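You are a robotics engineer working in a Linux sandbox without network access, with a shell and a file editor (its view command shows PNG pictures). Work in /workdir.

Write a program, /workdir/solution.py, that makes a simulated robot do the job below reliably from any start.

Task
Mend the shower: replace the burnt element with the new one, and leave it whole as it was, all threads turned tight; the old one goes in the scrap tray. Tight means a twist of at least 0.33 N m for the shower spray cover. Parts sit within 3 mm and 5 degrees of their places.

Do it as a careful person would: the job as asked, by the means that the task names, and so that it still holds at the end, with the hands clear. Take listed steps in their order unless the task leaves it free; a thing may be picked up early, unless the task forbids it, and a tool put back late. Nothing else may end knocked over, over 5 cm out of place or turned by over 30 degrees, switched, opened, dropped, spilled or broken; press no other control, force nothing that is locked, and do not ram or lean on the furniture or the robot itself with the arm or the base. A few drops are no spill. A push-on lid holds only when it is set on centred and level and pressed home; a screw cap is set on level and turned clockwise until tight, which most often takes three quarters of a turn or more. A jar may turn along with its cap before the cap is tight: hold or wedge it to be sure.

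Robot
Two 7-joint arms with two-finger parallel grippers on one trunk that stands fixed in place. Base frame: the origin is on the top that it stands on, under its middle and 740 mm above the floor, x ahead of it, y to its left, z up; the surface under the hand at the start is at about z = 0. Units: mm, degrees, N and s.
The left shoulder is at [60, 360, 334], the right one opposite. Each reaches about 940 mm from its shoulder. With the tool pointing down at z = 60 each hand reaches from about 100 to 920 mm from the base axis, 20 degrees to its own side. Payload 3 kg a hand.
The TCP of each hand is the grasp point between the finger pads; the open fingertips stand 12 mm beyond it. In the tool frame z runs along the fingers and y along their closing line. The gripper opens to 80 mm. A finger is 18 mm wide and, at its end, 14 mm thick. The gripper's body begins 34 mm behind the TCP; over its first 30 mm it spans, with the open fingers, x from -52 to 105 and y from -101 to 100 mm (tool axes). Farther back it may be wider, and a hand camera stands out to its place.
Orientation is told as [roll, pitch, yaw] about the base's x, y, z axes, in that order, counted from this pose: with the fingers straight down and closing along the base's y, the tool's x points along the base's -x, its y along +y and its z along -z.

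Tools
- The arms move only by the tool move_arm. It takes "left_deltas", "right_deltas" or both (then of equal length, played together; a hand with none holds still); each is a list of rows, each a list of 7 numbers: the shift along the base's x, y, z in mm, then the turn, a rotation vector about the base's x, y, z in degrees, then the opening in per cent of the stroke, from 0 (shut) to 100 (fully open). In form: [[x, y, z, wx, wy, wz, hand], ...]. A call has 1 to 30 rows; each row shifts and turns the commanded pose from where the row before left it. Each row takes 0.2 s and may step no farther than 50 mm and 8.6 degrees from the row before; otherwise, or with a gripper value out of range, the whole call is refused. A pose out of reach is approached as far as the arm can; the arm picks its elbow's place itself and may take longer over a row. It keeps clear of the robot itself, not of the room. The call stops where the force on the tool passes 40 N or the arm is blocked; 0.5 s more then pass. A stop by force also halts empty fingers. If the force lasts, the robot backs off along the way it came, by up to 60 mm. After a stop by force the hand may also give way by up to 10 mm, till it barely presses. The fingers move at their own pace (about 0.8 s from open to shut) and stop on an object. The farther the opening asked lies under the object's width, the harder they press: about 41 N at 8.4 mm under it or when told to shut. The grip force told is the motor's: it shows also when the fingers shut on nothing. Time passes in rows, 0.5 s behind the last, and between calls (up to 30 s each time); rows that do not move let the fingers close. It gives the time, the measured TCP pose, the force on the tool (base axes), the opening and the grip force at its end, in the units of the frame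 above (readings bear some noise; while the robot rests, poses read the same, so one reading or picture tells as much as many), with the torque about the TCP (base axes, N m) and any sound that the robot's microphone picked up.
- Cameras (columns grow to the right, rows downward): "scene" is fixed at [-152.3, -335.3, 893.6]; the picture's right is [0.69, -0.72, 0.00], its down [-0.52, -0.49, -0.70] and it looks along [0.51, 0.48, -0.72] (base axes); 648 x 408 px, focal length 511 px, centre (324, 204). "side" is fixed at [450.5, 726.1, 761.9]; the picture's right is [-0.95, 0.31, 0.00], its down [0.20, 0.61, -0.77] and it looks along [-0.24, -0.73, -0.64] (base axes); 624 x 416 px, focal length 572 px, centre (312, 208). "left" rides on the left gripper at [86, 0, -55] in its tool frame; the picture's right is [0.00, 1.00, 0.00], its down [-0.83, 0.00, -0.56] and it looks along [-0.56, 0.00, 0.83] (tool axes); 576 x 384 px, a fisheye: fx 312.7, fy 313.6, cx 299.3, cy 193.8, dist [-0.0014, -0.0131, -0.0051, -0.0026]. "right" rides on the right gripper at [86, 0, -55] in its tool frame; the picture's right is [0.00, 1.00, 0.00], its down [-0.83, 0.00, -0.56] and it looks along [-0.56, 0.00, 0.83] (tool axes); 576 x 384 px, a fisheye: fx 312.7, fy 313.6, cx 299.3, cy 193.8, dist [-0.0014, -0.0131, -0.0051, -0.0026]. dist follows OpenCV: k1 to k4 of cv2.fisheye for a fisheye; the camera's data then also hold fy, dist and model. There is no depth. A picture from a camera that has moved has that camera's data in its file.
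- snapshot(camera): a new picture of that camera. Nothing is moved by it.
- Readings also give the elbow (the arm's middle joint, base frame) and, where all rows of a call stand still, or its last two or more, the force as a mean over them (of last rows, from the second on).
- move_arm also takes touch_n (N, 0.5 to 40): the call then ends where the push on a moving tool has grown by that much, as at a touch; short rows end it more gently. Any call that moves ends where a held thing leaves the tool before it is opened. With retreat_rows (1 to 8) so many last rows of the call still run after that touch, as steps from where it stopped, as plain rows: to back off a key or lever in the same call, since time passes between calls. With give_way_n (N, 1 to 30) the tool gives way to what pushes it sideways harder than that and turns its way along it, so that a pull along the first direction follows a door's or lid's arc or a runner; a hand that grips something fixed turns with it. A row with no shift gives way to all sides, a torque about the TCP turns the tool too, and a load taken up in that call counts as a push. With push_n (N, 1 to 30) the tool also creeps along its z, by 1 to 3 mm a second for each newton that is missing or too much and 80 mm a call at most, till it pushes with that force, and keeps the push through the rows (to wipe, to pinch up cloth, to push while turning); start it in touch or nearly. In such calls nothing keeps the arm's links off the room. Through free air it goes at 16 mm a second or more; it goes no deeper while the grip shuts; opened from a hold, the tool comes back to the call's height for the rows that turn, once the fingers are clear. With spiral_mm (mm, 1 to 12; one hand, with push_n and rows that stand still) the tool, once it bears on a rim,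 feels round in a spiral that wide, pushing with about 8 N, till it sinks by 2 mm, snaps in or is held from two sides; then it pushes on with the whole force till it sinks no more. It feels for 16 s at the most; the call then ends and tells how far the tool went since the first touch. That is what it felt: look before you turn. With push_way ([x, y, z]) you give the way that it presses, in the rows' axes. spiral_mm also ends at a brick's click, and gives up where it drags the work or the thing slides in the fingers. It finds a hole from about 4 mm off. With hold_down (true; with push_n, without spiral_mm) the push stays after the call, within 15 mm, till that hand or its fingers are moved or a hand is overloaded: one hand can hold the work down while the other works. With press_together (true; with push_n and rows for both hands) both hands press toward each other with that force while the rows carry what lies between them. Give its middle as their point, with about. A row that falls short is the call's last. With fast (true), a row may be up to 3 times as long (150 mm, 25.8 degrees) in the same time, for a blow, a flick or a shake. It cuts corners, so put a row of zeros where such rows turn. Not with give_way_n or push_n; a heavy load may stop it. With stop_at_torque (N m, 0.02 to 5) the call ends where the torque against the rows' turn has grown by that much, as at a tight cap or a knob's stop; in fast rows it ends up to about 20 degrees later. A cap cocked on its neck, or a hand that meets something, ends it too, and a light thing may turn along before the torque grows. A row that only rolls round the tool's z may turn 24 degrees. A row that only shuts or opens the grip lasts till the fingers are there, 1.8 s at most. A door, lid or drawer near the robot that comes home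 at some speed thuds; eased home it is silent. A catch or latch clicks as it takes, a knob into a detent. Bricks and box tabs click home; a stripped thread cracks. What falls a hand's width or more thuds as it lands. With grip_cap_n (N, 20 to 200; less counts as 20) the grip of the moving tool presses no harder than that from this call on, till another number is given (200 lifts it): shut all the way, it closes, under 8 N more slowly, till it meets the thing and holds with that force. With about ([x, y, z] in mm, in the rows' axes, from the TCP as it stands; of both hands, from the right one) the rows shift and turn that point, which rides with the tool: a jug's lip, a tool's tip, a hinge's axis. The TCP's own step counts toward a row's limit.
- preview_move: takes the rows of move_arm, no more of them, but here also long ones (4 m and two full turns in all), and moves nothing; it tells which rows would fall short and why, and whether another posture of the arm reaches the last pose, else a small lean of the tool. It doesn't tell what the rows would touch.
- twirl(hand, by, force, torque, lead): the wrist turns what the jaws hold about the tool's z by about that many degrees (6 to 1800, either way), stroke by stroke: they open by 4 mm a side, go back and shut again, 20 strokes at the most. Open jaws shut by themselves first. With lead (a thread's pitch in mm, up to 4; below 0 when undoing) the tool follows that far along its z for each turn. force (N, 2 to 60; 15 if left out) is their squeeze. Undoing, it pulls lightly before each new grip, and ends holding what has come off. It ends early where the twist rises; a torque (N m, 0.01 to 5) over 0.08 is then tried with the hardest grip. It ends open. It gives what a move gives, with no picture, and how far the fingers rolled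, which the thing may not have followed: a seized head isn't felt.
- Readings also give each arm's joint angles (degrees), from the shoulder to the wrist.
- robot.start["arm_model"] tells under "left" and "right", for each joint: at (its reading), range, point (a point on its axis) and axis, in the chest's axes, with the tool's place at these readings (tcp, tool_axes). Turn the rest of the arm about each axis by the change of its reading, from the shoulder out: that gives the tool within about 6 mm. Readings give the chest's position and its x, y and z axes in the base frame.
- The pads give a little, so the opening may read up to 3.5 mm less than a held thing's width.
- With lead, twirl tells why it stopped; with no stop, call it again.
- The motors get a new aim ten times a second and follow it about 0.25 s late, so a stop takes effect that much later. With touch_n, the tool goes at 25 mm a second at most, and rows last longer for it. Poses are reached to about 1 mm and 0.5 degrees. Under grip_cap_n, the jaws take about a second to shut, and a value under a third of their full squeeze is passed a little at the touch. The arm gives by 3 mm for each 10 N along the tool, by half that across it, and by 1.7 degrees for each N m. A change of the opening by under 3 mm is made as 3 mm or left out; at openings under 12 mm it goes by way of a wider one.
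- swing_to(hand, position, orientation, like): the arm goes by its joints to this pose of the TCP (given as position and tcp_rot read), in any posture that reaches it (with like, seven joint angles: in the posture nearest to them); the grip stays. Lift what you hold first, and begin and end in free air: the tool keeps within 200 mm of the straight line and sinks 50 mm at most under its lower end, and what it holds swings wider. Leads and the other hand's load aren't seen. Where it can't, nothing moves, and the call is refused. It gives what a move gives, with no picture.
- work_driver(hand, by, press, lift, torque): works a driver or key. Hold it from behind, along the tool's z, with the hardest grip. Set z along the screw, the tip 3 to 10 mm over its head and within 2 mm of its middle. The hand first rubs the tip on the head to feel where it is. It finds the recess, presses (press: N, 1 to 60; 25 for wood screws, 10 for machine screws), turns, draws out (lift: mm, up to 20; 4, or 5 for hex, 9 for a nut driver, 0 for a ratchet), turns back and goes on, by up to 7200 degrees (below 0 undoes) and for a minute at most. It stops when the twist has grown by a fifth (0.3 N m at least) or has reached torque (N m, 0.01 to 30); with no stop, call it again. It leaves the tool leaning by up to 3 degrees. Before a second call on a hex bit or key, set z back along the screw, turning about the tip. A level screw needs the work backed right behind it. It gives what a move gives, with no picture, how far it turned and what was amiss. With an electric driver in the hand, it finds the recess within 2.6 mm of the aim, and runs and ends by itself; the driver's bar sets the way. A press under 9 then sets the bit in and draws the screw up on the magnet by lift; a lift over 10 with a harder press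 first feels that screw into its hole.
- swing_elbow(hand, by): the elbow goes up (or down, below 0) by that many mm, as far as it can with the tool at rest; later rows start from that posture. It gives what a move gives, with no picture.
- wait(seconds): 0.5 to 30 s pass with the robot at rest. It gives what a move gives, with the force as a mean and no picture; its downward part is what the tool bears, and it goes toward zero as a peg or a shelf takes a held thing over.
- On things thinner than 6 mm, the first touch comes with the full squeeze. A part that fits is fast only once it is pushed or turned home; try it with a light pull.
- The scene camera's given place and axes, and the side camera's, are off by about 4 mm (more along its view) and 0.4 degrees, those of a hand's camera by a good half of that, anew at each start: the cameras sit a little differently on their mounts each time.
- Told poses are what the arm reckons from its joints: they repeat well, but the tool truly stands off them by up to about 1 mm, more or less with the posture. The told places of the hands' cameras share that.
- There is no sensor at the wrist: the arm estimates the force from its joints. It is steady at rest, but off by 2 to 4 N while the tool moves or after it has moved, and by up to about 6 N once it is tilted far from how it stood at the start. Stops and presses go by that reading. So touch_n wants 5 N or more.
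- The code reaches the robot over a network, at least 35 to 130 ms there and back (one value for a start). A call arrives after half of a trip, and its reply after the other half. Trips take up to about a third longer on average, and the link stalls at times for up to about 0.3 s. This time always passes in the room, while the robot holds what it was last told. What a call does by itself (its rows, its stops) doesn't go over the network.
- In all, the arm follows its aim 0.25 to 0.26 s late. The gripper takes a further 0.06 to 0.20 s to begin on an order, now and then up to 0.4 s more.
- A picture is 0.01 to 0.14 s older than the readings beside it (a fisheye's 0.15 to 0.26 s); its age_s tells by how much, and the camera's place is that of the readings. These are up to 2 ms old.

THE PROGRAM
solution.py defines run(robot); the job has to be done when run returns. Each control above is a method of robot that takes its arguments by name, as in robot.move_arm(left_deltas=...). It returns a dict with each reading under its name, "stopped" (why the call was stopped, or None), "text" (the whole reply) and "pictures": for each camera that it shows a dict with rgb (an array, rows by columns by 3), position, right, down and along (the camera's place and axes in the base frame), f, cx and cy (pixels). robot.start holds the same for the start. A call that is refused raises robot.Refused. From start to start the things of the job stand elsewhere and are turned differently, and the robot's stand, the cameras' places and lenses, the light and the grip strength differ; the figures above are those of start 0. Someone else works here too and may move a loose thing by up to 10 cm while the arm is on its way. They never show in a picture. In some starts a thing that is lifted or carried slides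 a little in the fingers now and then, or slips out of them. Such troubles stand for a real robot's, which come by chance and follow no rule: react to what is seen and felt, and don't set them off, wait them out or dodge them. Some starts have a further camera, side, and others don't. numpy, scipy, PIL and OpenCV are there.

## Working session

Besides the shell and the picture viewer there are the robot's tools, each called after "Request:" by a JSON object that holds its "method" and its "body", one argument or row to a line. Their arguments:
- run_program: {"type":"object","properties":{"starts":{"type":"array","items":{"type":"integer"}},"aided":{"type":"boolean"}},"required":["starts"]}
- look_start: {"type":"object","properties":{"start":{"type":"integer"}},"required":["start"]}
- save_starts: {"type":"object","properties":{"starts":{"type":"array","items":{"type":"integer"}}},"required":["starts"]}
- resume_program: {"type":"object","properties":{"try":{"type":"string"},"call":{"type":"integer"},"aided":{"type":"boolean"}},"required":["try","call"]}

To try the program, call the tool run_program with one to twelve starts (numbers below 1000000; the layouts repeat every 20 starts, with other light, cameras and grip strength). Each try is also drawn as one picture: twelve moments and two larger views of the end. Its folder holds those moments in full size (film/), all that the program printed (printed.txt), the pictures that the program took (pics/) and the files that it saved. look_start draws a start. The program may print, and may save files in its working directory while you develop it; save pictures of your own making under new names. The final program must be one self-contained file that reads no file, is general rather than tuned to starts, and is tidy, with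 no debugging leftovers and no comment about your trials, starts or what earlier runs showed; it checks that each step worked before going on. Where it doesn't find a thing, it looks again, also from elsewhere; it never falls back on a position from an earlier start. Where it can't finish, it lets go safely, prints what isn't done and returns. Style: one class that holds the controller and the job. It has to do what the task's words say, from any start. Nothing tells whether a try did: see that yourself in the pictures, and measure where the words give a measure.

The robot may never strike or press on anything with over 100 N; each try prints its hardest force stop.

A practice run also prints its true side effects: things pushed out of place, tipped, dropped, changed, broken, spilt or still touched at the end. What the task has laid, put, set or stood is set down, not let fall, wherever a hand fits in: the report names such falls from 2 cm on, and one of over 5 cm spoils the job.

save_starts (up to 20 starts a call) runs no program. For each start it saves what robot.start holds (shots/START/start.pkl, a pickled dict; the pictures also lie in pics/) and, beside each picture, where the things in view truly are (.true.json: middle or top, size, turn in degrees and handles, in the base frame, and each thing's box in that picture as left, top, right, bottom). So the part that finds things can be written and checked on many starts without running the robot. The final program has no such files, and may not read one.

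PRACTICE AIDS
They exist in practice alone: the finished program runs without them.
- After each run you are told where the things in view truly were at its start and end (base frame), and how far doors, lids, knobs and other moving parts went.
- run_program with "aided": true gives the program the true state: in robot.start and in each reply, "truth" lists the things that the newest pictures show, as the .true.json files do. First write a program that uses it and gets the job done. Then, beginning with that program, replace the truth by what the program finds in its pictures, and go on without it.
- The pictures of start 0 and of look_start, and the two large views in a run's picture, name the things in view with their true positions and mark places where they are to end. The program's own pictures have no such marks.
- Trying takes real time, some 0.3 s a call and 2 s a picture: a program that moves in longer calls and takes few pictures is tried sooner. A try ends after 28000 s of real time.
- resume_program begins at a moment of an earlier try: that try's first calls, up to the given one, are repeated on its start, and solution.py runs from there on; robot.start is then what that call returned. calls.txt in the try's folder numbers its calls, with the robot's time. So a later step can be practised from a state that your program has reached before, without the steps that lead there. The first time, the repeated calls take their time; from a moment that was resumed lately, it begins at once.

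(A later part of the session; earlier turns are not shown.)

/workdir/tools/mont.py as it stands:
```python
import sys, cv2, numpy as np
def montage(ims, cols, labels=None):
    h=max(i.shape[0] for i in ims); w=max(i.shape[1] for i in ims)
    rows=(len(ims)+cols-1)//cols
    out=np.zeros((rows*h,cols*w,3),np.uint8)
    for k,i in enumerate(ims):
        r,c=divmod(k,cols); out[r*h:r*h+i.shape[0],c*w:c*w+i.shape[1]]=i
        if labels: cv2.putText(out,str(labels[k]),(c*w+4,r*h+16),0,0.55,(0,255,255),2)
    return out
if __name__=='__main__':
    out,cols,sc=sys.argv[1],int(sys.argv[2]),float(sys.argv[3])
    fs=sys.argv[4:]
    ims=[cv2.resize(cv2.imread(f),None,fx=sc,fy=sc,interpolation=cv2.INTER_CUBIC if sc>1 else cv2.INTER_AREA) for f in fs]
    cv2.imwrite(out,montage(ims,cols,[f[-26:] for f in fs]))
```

View /workdir/v/a.png

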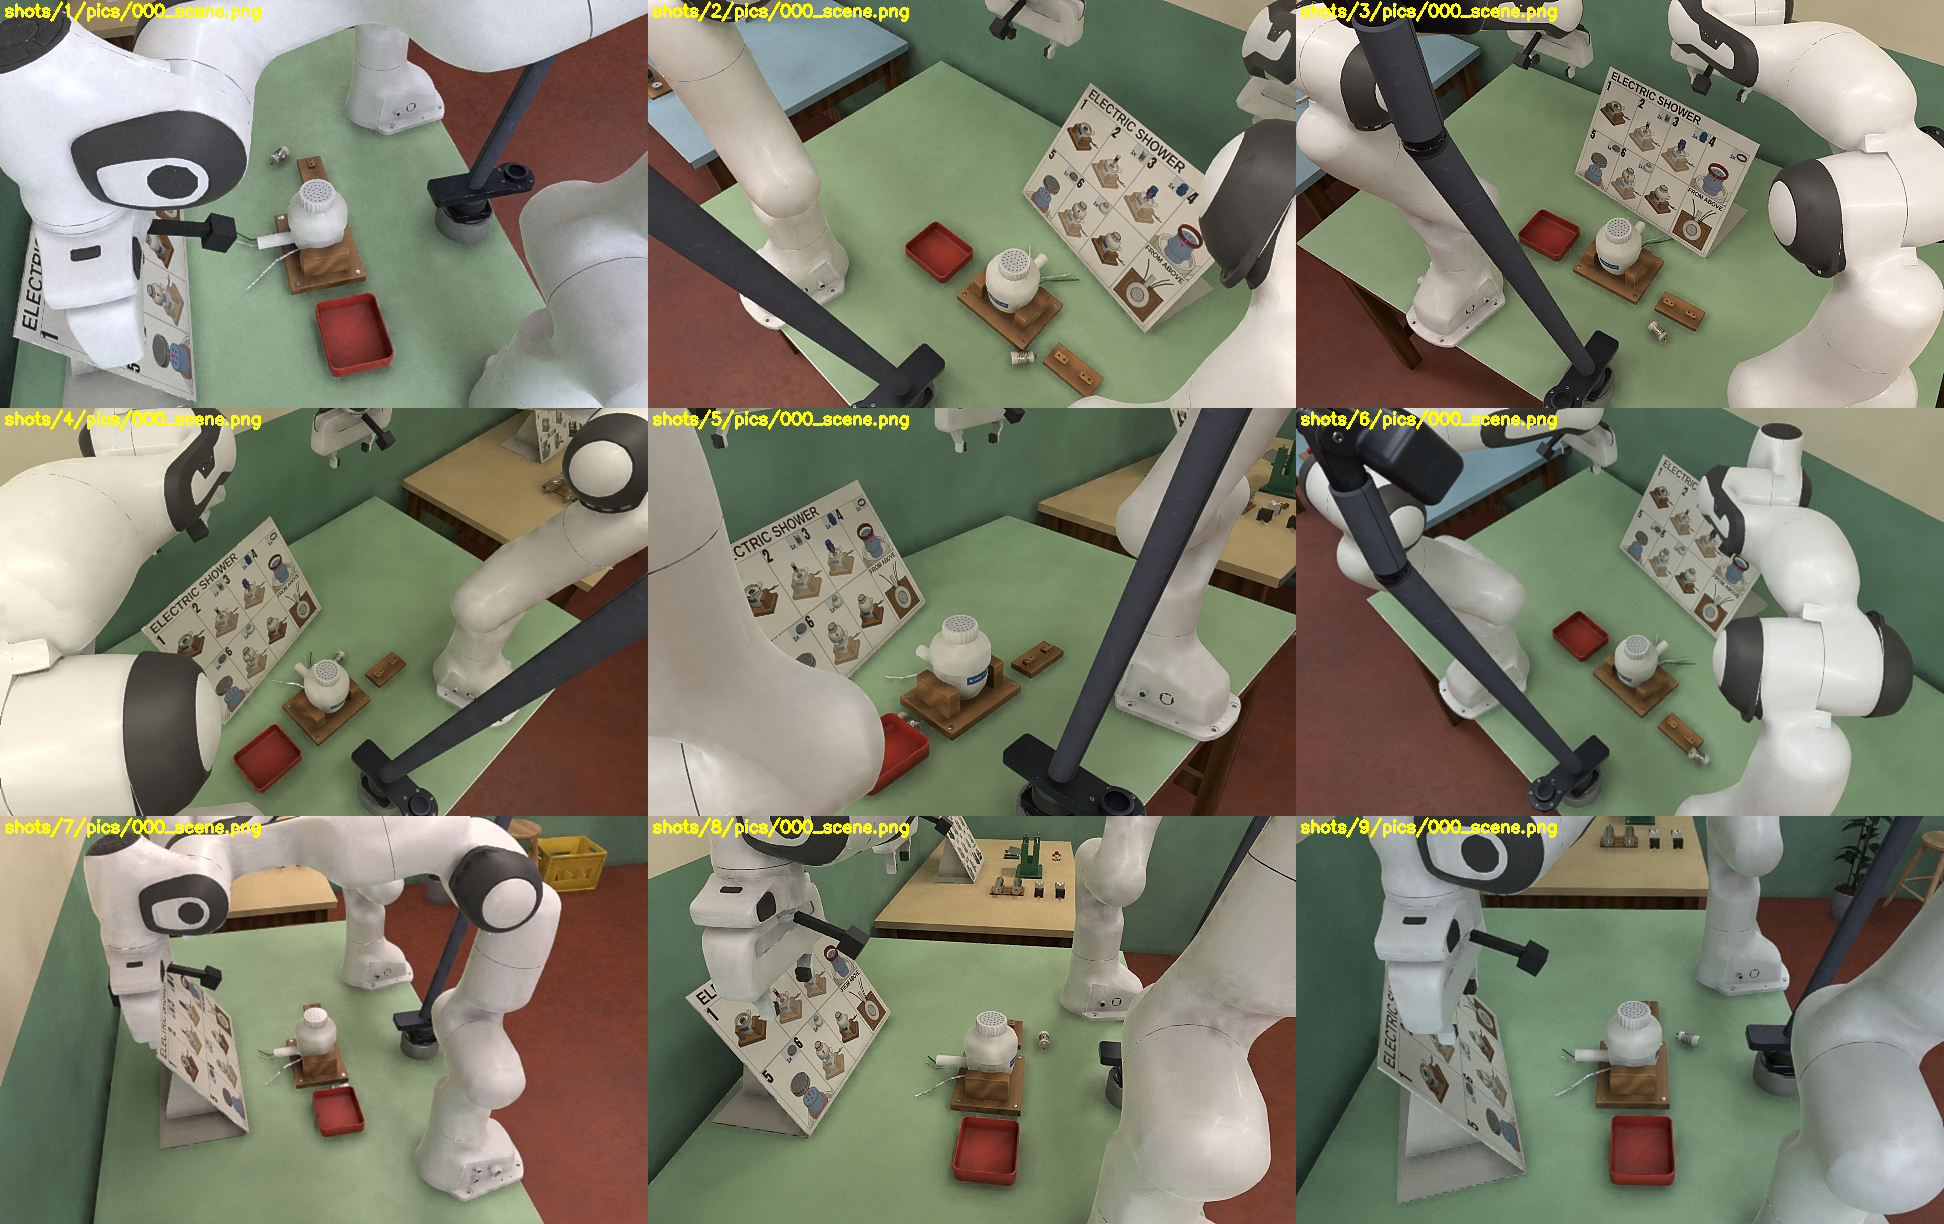

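View /workdir/v/b.png

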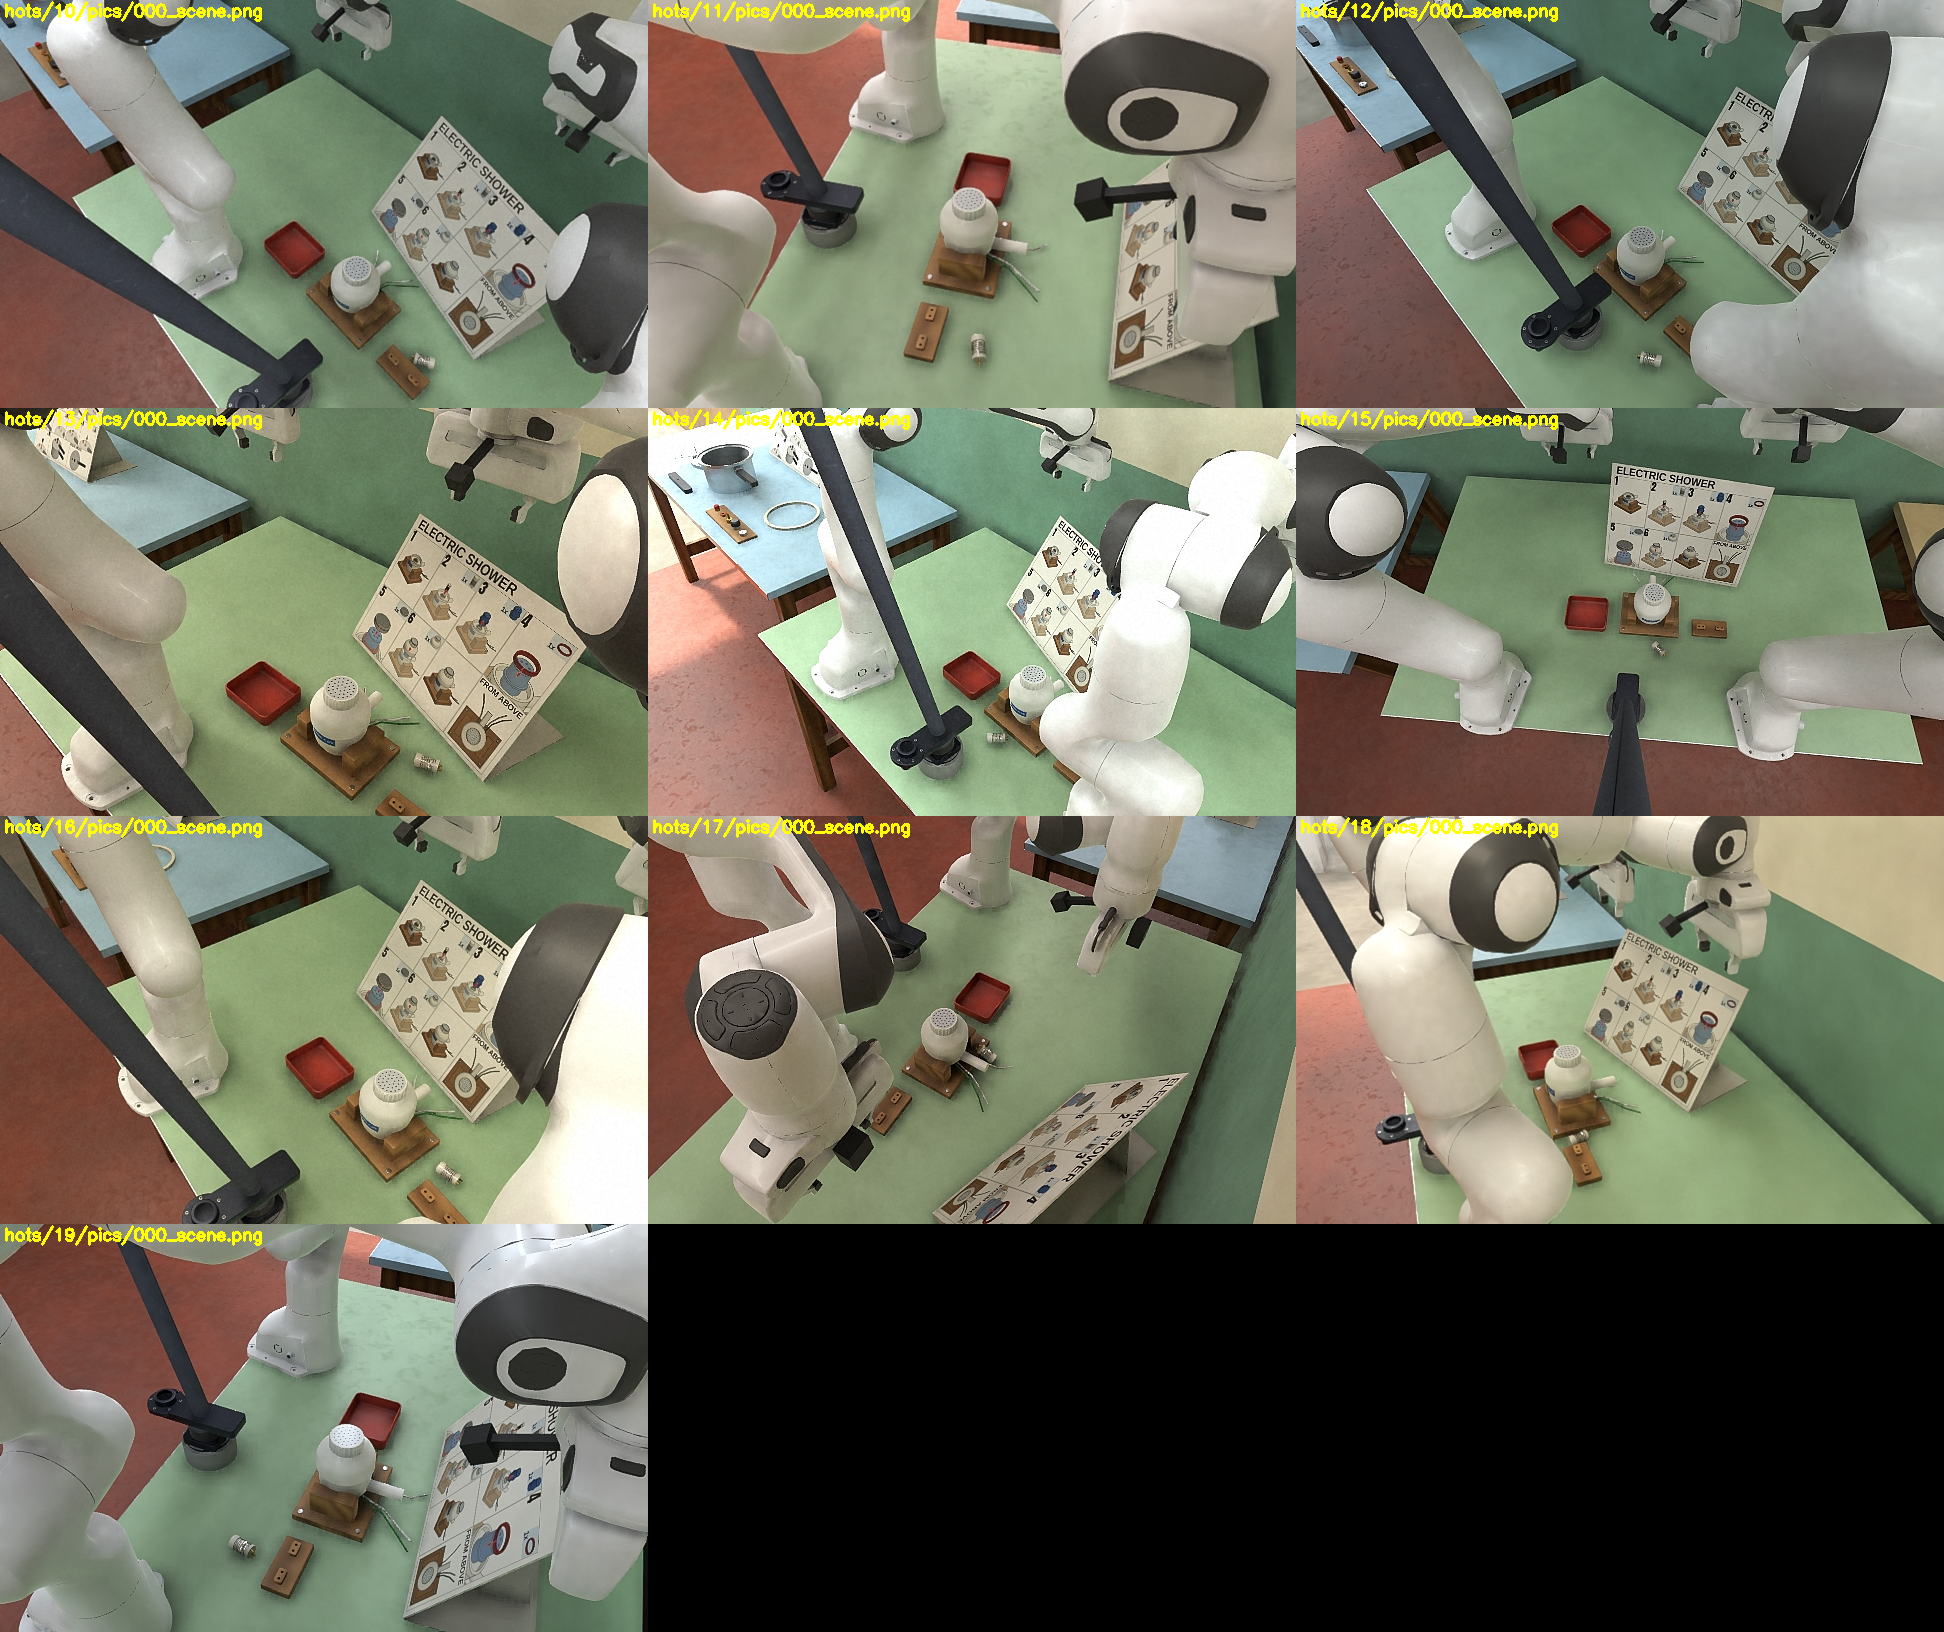

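```bash
cd /workdir; cat > tools/devlib.py <<'EOF'
import numpy as np, cv2, json
from scipy.spatial.transform import Rotation as Rot
R0=np.diag([-1.,1.,-1.])
def ori(roll=0,pitch=0,yaw=0):
    return Rot.from_euler('xyz',[roll,pitch,yaw],degrees=True).as_matrix()@R0
class Dev:
    def __init__(s,robot):
        s.r=robot; s.last=robot.start
        s.p={h:np.array(s.last[h+'_position'],float) for h in('left','right')}
        s.R={h:ori(*s.last[h+'_tcp_rot']) for h in('left','right')}
        s.g={h:min(100,s.last[h+'_gripper_width']/0.8) for h in('left','right')}
    def sync(s,h):
        s.p[h]=np.array(s.last[h+'_position'],float); s.R[h]=ori(*s.last[h+'_tcp_rot'])
    def show(s,h,tag=''):
        l=s.last
        print(tag,'t',l['t'],h,l[h+'_position'],l[h+'_tcp_rot'],'F',l[h+'_wrist_force'],'T',l[h+'_ft_torque'],'w',l[h+'_gripper_width'],l[h+'_grasp_force'],'J',l[h+'_joint angles'],'stop',l['stopped'],{k:v for k,v in l.items() if not k.startswith(('left_','right_','chest')) and k not in('t','text','pictures','stopped','truth','arm_model')})
    def truth(s,names=None):
        for t in s.last.get('truth',[]):
            if names is None or any(n in t['name'] for n in names): print('    ',{k:v for k,v in t.items() if k!='box'})
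    def go(s,h,p=None,R=None,g=None,step=40,rstep=8,tag='',hold=0,**kw):
        p=s.p[h] if p is None else np.array(p,float); R=s.R[h] if R is None else R
        if g is not None: s.g[h]=g
        d=p-s.p[h]; w=Rot.from_matrix(R@s.R[h].T).as_rotvec(degrees=True)
        n=max(1,int(np.ceil(max(np.linalg.norm(d)/step,np.linalg.norm(w)/rstep))))
        rows=[[*(d/n),*(w/n),s.g[h]]]*n+[[0,0,0,0,0,0,s.g[h]]]*hold
        rows=[[float(x) for x in r] for r in rows]
        s.p[h]=p; s.R[h]=R
        for i in range(0,len(rows),30):
            s.last=s.r.move_arm(**{h+'_deltas':rows[i:i+30]},**kw)
            if s.last['stopped']: s.sync(h); break
        s.show(h,tag)
        return s.last
    def campose(s,eye,target,yaw=None):
        eye=np.array(eye,float); a=np.array(target,float)-eye; a/=np.linalg.norm(a)
        if yaw is None: yaw=np.degrees(np.arctan2(a[1],a[0]))
        el=np.degrees(np.arcsin(-a[2]))
        R=ori(0,el-55.8,yaw)
        return eye-R@np.array([86,0,-55.]),R
    def look(s,h,eye,target,yaw=None,tag=''):
        p,R=s.campose(eye,target,yaw); s.go(h,p,R,tag=tag,hold=2)
        return s.snap(h)
    def snap(s,c):
        l=s.r.snapshot(camera=c); s.shot=l
        if 'truth' in l: s.last['truth']=l['truth']
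        return l['pictures'][c]
EOF
cat > tools/mk.sh <<'EOF'
#!/bin/bash
cat /workdir/tools/devlib.py "$1" > /workdir/solution.py
EOF
chmod +x tools/mk.sh; mkdir -p exp; cat > exp/e1.py <<'EOF'
def run(robot):
    d=Dev(robot); h='right'
    d.truth()
    d.go(h,[400,-200,400])
    print(d.last['text']); print(list(d.last['pictures']))
    # leaflet
    C=np.array([604,23,133.])
    d.look(h,[350,20,290],[590,20,133],0); d.truth()
    for z,x in((185,615),(75,555)):
        for y in (175,72,-30,-130):
            t=np.array([x,y,z]); n=np.array([-.87,0,.5])
            hh='right'
            d.look(hh,t+n*150+[0,0,20],t,0)
    d.go(h,[400,-130,330])
    d.look(h,[150,-50,330],[275,0,100],0); d.truth()
    d.look(h,[200,-190,180],[275,-190,10],0); d.truth()
    d.look(h,[230,-244,130],[304,-244,12],0); d.truth()
EOF
tools/mk.sh exp/e1.py
```

```text
(no output)
```

Request:
{"method": "run_program", "body": {
  "starts": [1],
  "aided": true
}}

```text
start 1: the program ran to its end; ended at 26 s after 26 calls; force stops 0; side effects: none; picture: runs/002_start1/film.png
truly, at the start (base frame, mm): new element middle [304.0, -244.0, 12.0], turned -52.0 degrees; shower spray cover middle [275.0, 0.0, 121.0], turned -90.0 degrees; scrap top [260.0, 185.0, 4.0], turned -90.0 degrees; electric shower leaflet middle [604.0, 23.0, 133.0], turned -91.0 degrees; scrap tray middle [260.0, 185.0, 15.0], turned -90.0 degrees
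truly, at the end (base frame, mm): new element middle [304.0, -244.0, 12.0], turned -52.0 degrees; shower spray cover middle [275.0, 0.0, 121.0], turned -90.0 degrees; scrap top [260.0, 185.0, 4.0], turned -90.0 degrees; electric shower leaflet middle [604.0, 23.0, 133.0], turned -91.0 degrees; scrap tray middle [260.0, 185.0, 15.0], turned -90.0 degrees
 185.0, 4.0], 'size': [114.0, 94.0], 'yaw': -90.0}
     {'name': 'electric shower leaflet', 'centre': [604.0, 23.0, 133.0], 'size': [420.0, 193.0, 265.0], 'yaw': -91.0, 'tilt': 0, 'foot_top_z': [0.0, 265.0]}
     {'name': 'scrap tray', 'centre': [260.0, 185.0, 15.0], 'size': [120.0, 100.0, 30.0], 'yaw': -90.0, 'tilt': 0, 'foot_top_z': [0.0, 30.0]}
 t 25.2 right [209.9, -185.9, 183.1] [-0.3, 6.6, 0.0] F [-0.5, 0.1, 0.8] T [-0.01, -0.04, -0.08] w 80.1 0.1 J [-11.6, -98.7, 74.0, 173.8, 74.0, 106.9, -5.9] stop None {'right hand out of reach, approached as far as the arm can': 'row 4 (row 4: joint 2, 4 at its end (1 is at the shoulder); short by 19.0 mm and 0.0 degrees)', "right joints allow a turn about the tool's z of": [120.0, -200.0]}
     {'name': 'new element', 'centre': [304.0, -244.0, 12.0], 'size': [23.0, 23.0, 47.0], 'yaw': -52.0, 'tilt': 90, 'foot_top_z': [-2.0, 25.0]}
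     {'name': 'shower spray cover', 'centre': [275.0, 0.0, 121.0], 'size': [101.0, 101.0, 67.0], 'yaw': -90.0, 'tilt': 0, 'foot_top_z': [87.0, 154.0]}
     {'name': 'scrap', 'top': [260.0, 185.0, 4.0], 'size': [114.0, 94.0], 'yaw': -90.0}
     {'name': 'electric shower leaflet', 'centre': [604.0, 23.0, 133.0], 'size': [420.0, 193.0, 265.0], 'yaw': -91.0, 'tilt': 0, 'foot_top_z': [0.0, 265.0]}
     {'name': 'scrap tray', 'centre': [260.0, 185.0, 15.0], 'size': [120.0, 100.0, 30.0], 'yaw': -90.0, 'tilt': 0, 'foot_top_z': [0.0, 30.0]}
 t 26.2 right [212.3, -187.6, 182.2] [-0.3, 6.6, 0.0] F [-0.6, 0.1, 1.1] T [0.0, -0.18, -0.13] w 80.1 0.1 J [-12.4, -98.3, 74.2, 173.8, 74.1, 106.5, -6.6] stop None {'right hand out of reach, approached as far as the arm can': 'row 1 (row 1: joint 2, 4 at its end (1 is at the shoulder); short by 35.0 mm and 4.0 degrees)', "right joints allow a turn about the tool's z of": [120.0, -200.0]}
     {'name': 'new element', 'centre': [304.0, -244.0, 12.0], 'size': [23.0, 23.0, 47.0], 'yaw': -52.0, 'tilt': 90, 'foot_top_z': [-2.0, 25.0]}
     {'name': 'shower spray cover', 'centre': [275.0, 0.0, 121.0], 'size': [101.0, 101.0, 67.0], 'yaw': -90.0, 'tilt': 0, 'foot_top_z': [87.0, 154.0]}
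     {'name': 'scrap', 'top': [260.0, 185.0, 4.0], 'size': [114.0, 94.0], 'yaw': -90.0}
     {'name': 'electric shower leaflet', 'centre': [604.0, 23.0, 133.0], 'size': [420.0, 193.0, 265.0], 'yaw': -91.0, 'tilt': 0, 'foot_top_z': [0.0, 265.0]}
     {'name': 'scrap tray', 'centre': [260.0, 185.0, 15.0], 'size': [120.0, 100.0, 30.0], 'yaw': -90.0, 'tilt': 0, 'foot_top_z': [0.0, 30.0]}
```

```bash
cd /workdir; ls runs/002_start1 runs/002_start1/*/; cat runs/002_start1/calls.txt; grep -v "name'" runs/002_start1/printed.txt | cut -c1-420
```

```text
runs/002_start1:
calls.txt
film
film.png
pics
printed.txt
solution.py

runs/002_start1/film/:
00_0s.png
01_0s.png
02_5s.png
03_5s.png
04_11s.png
05_11s.png
06_17s.png
07_17s.png
08_23s.png
09_23s.png
10_26s.png
11_26s.png

runs/002_start1/pics/:
000_left.json
000_left.png
000_right.json
000_right.png
000_scene.json
000_scene.png
000_side.json
000_side.png
003_right.json
003_right.png
006_right.json
006_right.png
008_right.json
008_right.png
010_right.json
010_right.png
013_right.json
013_right.png
015_right.json
015_right.png
017_right.json
017_right.png
020_right.json
020_right.png
022_right.json
022_right.png
026_right.json
026_right.png
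028_right.json
028_right.png
030_right.json
030_right.png
1 1.4 s move_arm
2 3.9 s move_arm
3 4.0 s snapshot
4 5.4 s move_arm
5 5.5 s snapshot
6 7.2 s move_arm
7 7.3 s snapshot
8 9.0 s move_arm
9 9.1 s snapshot
10 10.7 s move_arm
11 10.9 s snapshot
12 13.7 s move_arm
13 13.8 s snapshot
14 15.5 s move_arm
15 15.6 s snapshot
16 17.2 s move_arm
17 17.4 s snapshot
18 19.0 s move_arm
19 19.1 s snapshot
20 21.0 s move_arm
21 23.1 s move_arm
22 23.2 s snapshot
23 25.2 s move_arm
24 25.3 s snapshot
25 26.2 s move_arm
26 26.3 s snapshot
 t 1.4 right [399.6, -199.9, 400.1] [-0.1, -0.1, 0.0] F [1.1, -0.5, 1.1] T [-0.1, 0.3, 0.04] w 80.1 0.0 J [11.9, -33.9, 11.1, 140.6, 6.3, 72.8, 19.3] stop None {"right joints allow a turn about the tool's z of": [130.0, -290.0]}
t: 1.4
left_position: [515.1, 258.8, 341.6]
left_tcp_rot: [0.0, 0.0, -0.1]
left_wrist_force: [0.2, -0.1, 0.0]
left_ft_torque: [0.01, 0.04, -0.03]
left_gripper_width: 80.1
left_grasp_force: 0.0
left_joint angles: [6.0, -14.4, 6.2, 133.0, 1.8, 61.3, 11.1]
left_elbow: [60.0, 351.1, 661.2]
right_position: [399.6, -199.9, 400.1]
right_tcp_rot: [-0.1, -0.1, 0.0]
right_wrist_force: [1.1, -0.5, 1.1]
right_ft_torque: [-0.1, 0.3, 0.04]
right_gripper_width: 80.1
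right_grasp_force: 0.0
right_joint angles: [11.9, -33.9, 11.1, 140.6, 6.3, 72.8, 19.3]
right_elbow: [-50.0, -367.0, 642.0]
right joints allow a turn about the tool's z of: [130.0, -290.0]
chest position: [0.1, 0.2, 334.0]
chest axes: [[1.0, 0.0, 0.0], [0.0, 1.0, 0.0], [0.0, 0.0, 1.0]]
[]
 t 3.9 right [450.8, 20.0, 272.8] [0.1, -22.5, -0.1] F [0.4, -2.0, -0.1] T [0.22, 0.02, -0.07] w 80.1 0.0 J [5.1, -2.5, 41.4, 134.9, -26.5, 34.0, 67.1] stop None {"right joints allow a turn about the tool's z of": [50.0, -270.0]}
 t 5.4 right [534.9, 115.4, 261.1] [1.8, -21.7, 1.8] F [-12.1, -21.7, 0.0] T [1.57, -0.87, 1.59] w 80.1 0.1 J [11.8, 23.4, 38.8, 107.9, -42.7, 43.7, 73.1] stop None {'right hand out of reach, approached as far as the arm can': 'row 4 (row 4: the arm would meet the other arm; short by 4.0 mm and 0.0 degrees)', "right joints allow a turn about the tool's z of": [40.0, -210.0]}
 t 7.2 right [536.7, 16.9, 262.3] [0.1, -20.8, -0.2] F [-0.2, -0.2, 0.0] T [-0.04, -0.03, -0.21] w 80.1 0.1 J [2.2, 11.1, 38.8, 122.4, -34.3, 37.3, 65.1] stop None {"right joints allow a turn about the tool's z of": [50.0, -290.0]}
 t 9.0 right [535.9, -85.6, 262.3] [0.1, -20.7, -0.2] F [-0.9, -0.9, 0.6] T [0.07, 0.14, -0.14] w 80.1 0.0 J [-5.3, -1.1, 36.1, 136.4, -21.2, 28.1, 48.4] stop None {"right joints allow a turn about the tool's z of": [70.0, -250.0]}
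 t 10.7 right [536.1, -185.1, 263.0] [0.1, -20.7, -0.2] F [-0.2, 0.9, -1.0] T [-0.29, -0.04, 0.0] w 80.1 0.1 J [-6.6, -9.2, 27.6, 145.9, -8.1, 23.0, 28.6] stop None {"right joints allow a turn about the tool's z of": [140.0, -240.0]}
 t 13.7 right [476.0, 119.9, 152.9] [0.1, -20.8, -0.1] F [-0.5, -1.6, 0.7] T [0.26, -0.03, -0.02] w 80.1 0.1 J [17.2, 30.0, 35.8, 114.2, -56.2, 39.6, 91.5] stop None {"right joints allow a turn about the tool's z of": [30.0, -300.0]}
 t 15.5 right [475.6, 16.9, 153.1] [0.1, -20.8, -0.2] F [-1.0, -0.8, -0.5] T [0.15, -0.02, 0.06] w 80.1 0.2 J [5.8, 18.5, 36.3, 130.8, -56.4, 28.9, 88.5] stop None {"right joints allow a turn about the tool's z of": [30.0, -300.0]}
 t 17.2 right [475.9, -85.0, 152.5] [0.1, -20.8, -0.2] F [-0.3, -0.7, -0.5] T [0.12, -0.03, -0.07] w 80.1 0.1 J [-3.0, 8.5, 33.1, 143.9, -55.2, 17.8, 80.8] stop None {"right joints allow a turn about the tool's z of": [40.0, -300.0]}
 t 19.0 right [476.0, -184.8, 152.9] [0.1, -20.8, -0.2] F [-0.4, 0.9, 0.0] T [0.06, -0.06, 0.0] w 80.1 0.0 J [-10.7, 1.3, 27.5, 154.0, -52.4, 8.1, 67.8] stop None {"right joints allow a turn about the tool's z of": [50.0, -270.0]}
 t 21.0 right [351.3, -184.6, 336.0] [-0.1, -20.8, 0.1] F [0.0, -1.9, -0.5] T [0.27, -0.09, -0.07] w 80.1 0.1 J [22.9, -50.4, 13.2, 165.8, -1.5, 46.3, 33.8] stop None {"right joints allow a turn about the tool's z of": [130.0, -290.0]}
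 t 23.1 right [183.6, -105.3, 275.1] [-0.2, 2.7, 0.0] F [0.7, -1.6, 0.4] T [0.28, -0.02, -0.26] w 80.1 0.0 J [42.5, -48.9, 21.2, 166.7, 20.2, 63.3, 47.0] stop None {"right joints allow a turn about the tool's z of": [110.0, -320.0]}
 t 25.2 right [209.9, -185.9, 183.1] [-0.3, 6.6, 0.0] F [-0.5, 0.1, 0.8] T [-0.01, -0.04, -0.08] w 80.1 0.1 J [-11.6, -98.7, 74.0, 173.8, 74.0, 106.9, -5.9] stop None {'right hand out of reach, approached as far as the arm can': 'row 4 (row 4: joint 2, 4 at its end (1 is at the shoulder); short by 19.0 mm and 0.0 degrees)', "right joints allow a turn about the tool's z of": [120.0, -200.0]}
 t 26.2 right [212.3, -187.6, 182.2] [-0.3, 6.6, 0.0] F [-0.6, 0.1, 1.1] T [0.0, -0.18, -0.13] w 80.1 0.1 J [-12.4, -98.3, 74.2, 173.8, 74.1, 106.5, -6.6] stop None {'right hand out of reach, approached as far as the arm can': 'row 1 (row 1: joint 2, 4 at its end (1 is at the shoulder); short by 35.0 mm and 4.0 degrees)', "right joints allow a turn about the tool's z of": [120.0, -200.0]}
```

```bash
cd /workdir; cat > tools/rot.py <<'EOF'
import sys, cv2, numpy as np
sys.path.insert(0,'/workdir/tools')
from mont import montage
out,cols,sc=sys.argv[1],int(sys.argv[2]),float(sys.argv[3])
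fs=sys.argv[4:]
ims=[cv2.resize(cv2.imread(f)[::-1,::-1],None,fx=sc,fy=sc,interpolation=cv2.INTER_CUBIC) for f in fs]
cv2.imwrite(out,montage(ims,cols,[f[-16:] for f in fs]))
EOF
P=runs/002_start1/pics; python3 tools/rot.py v/a.png 2 1.6 $P/006_right.png $P/008_right.png $P/010_right.png $P/013_right.png; python3 tools/rot.py v/b.png 2 1.6 $P/015_right.png $P/017_right.png $P/020_right.png $P/022_right.png;python3 tools/rot.py v/c.png 2 1.6 $P/003_right.png $P/026_right.png $P/028_right.png $P/030_right.png
```

```text
(no output)
```

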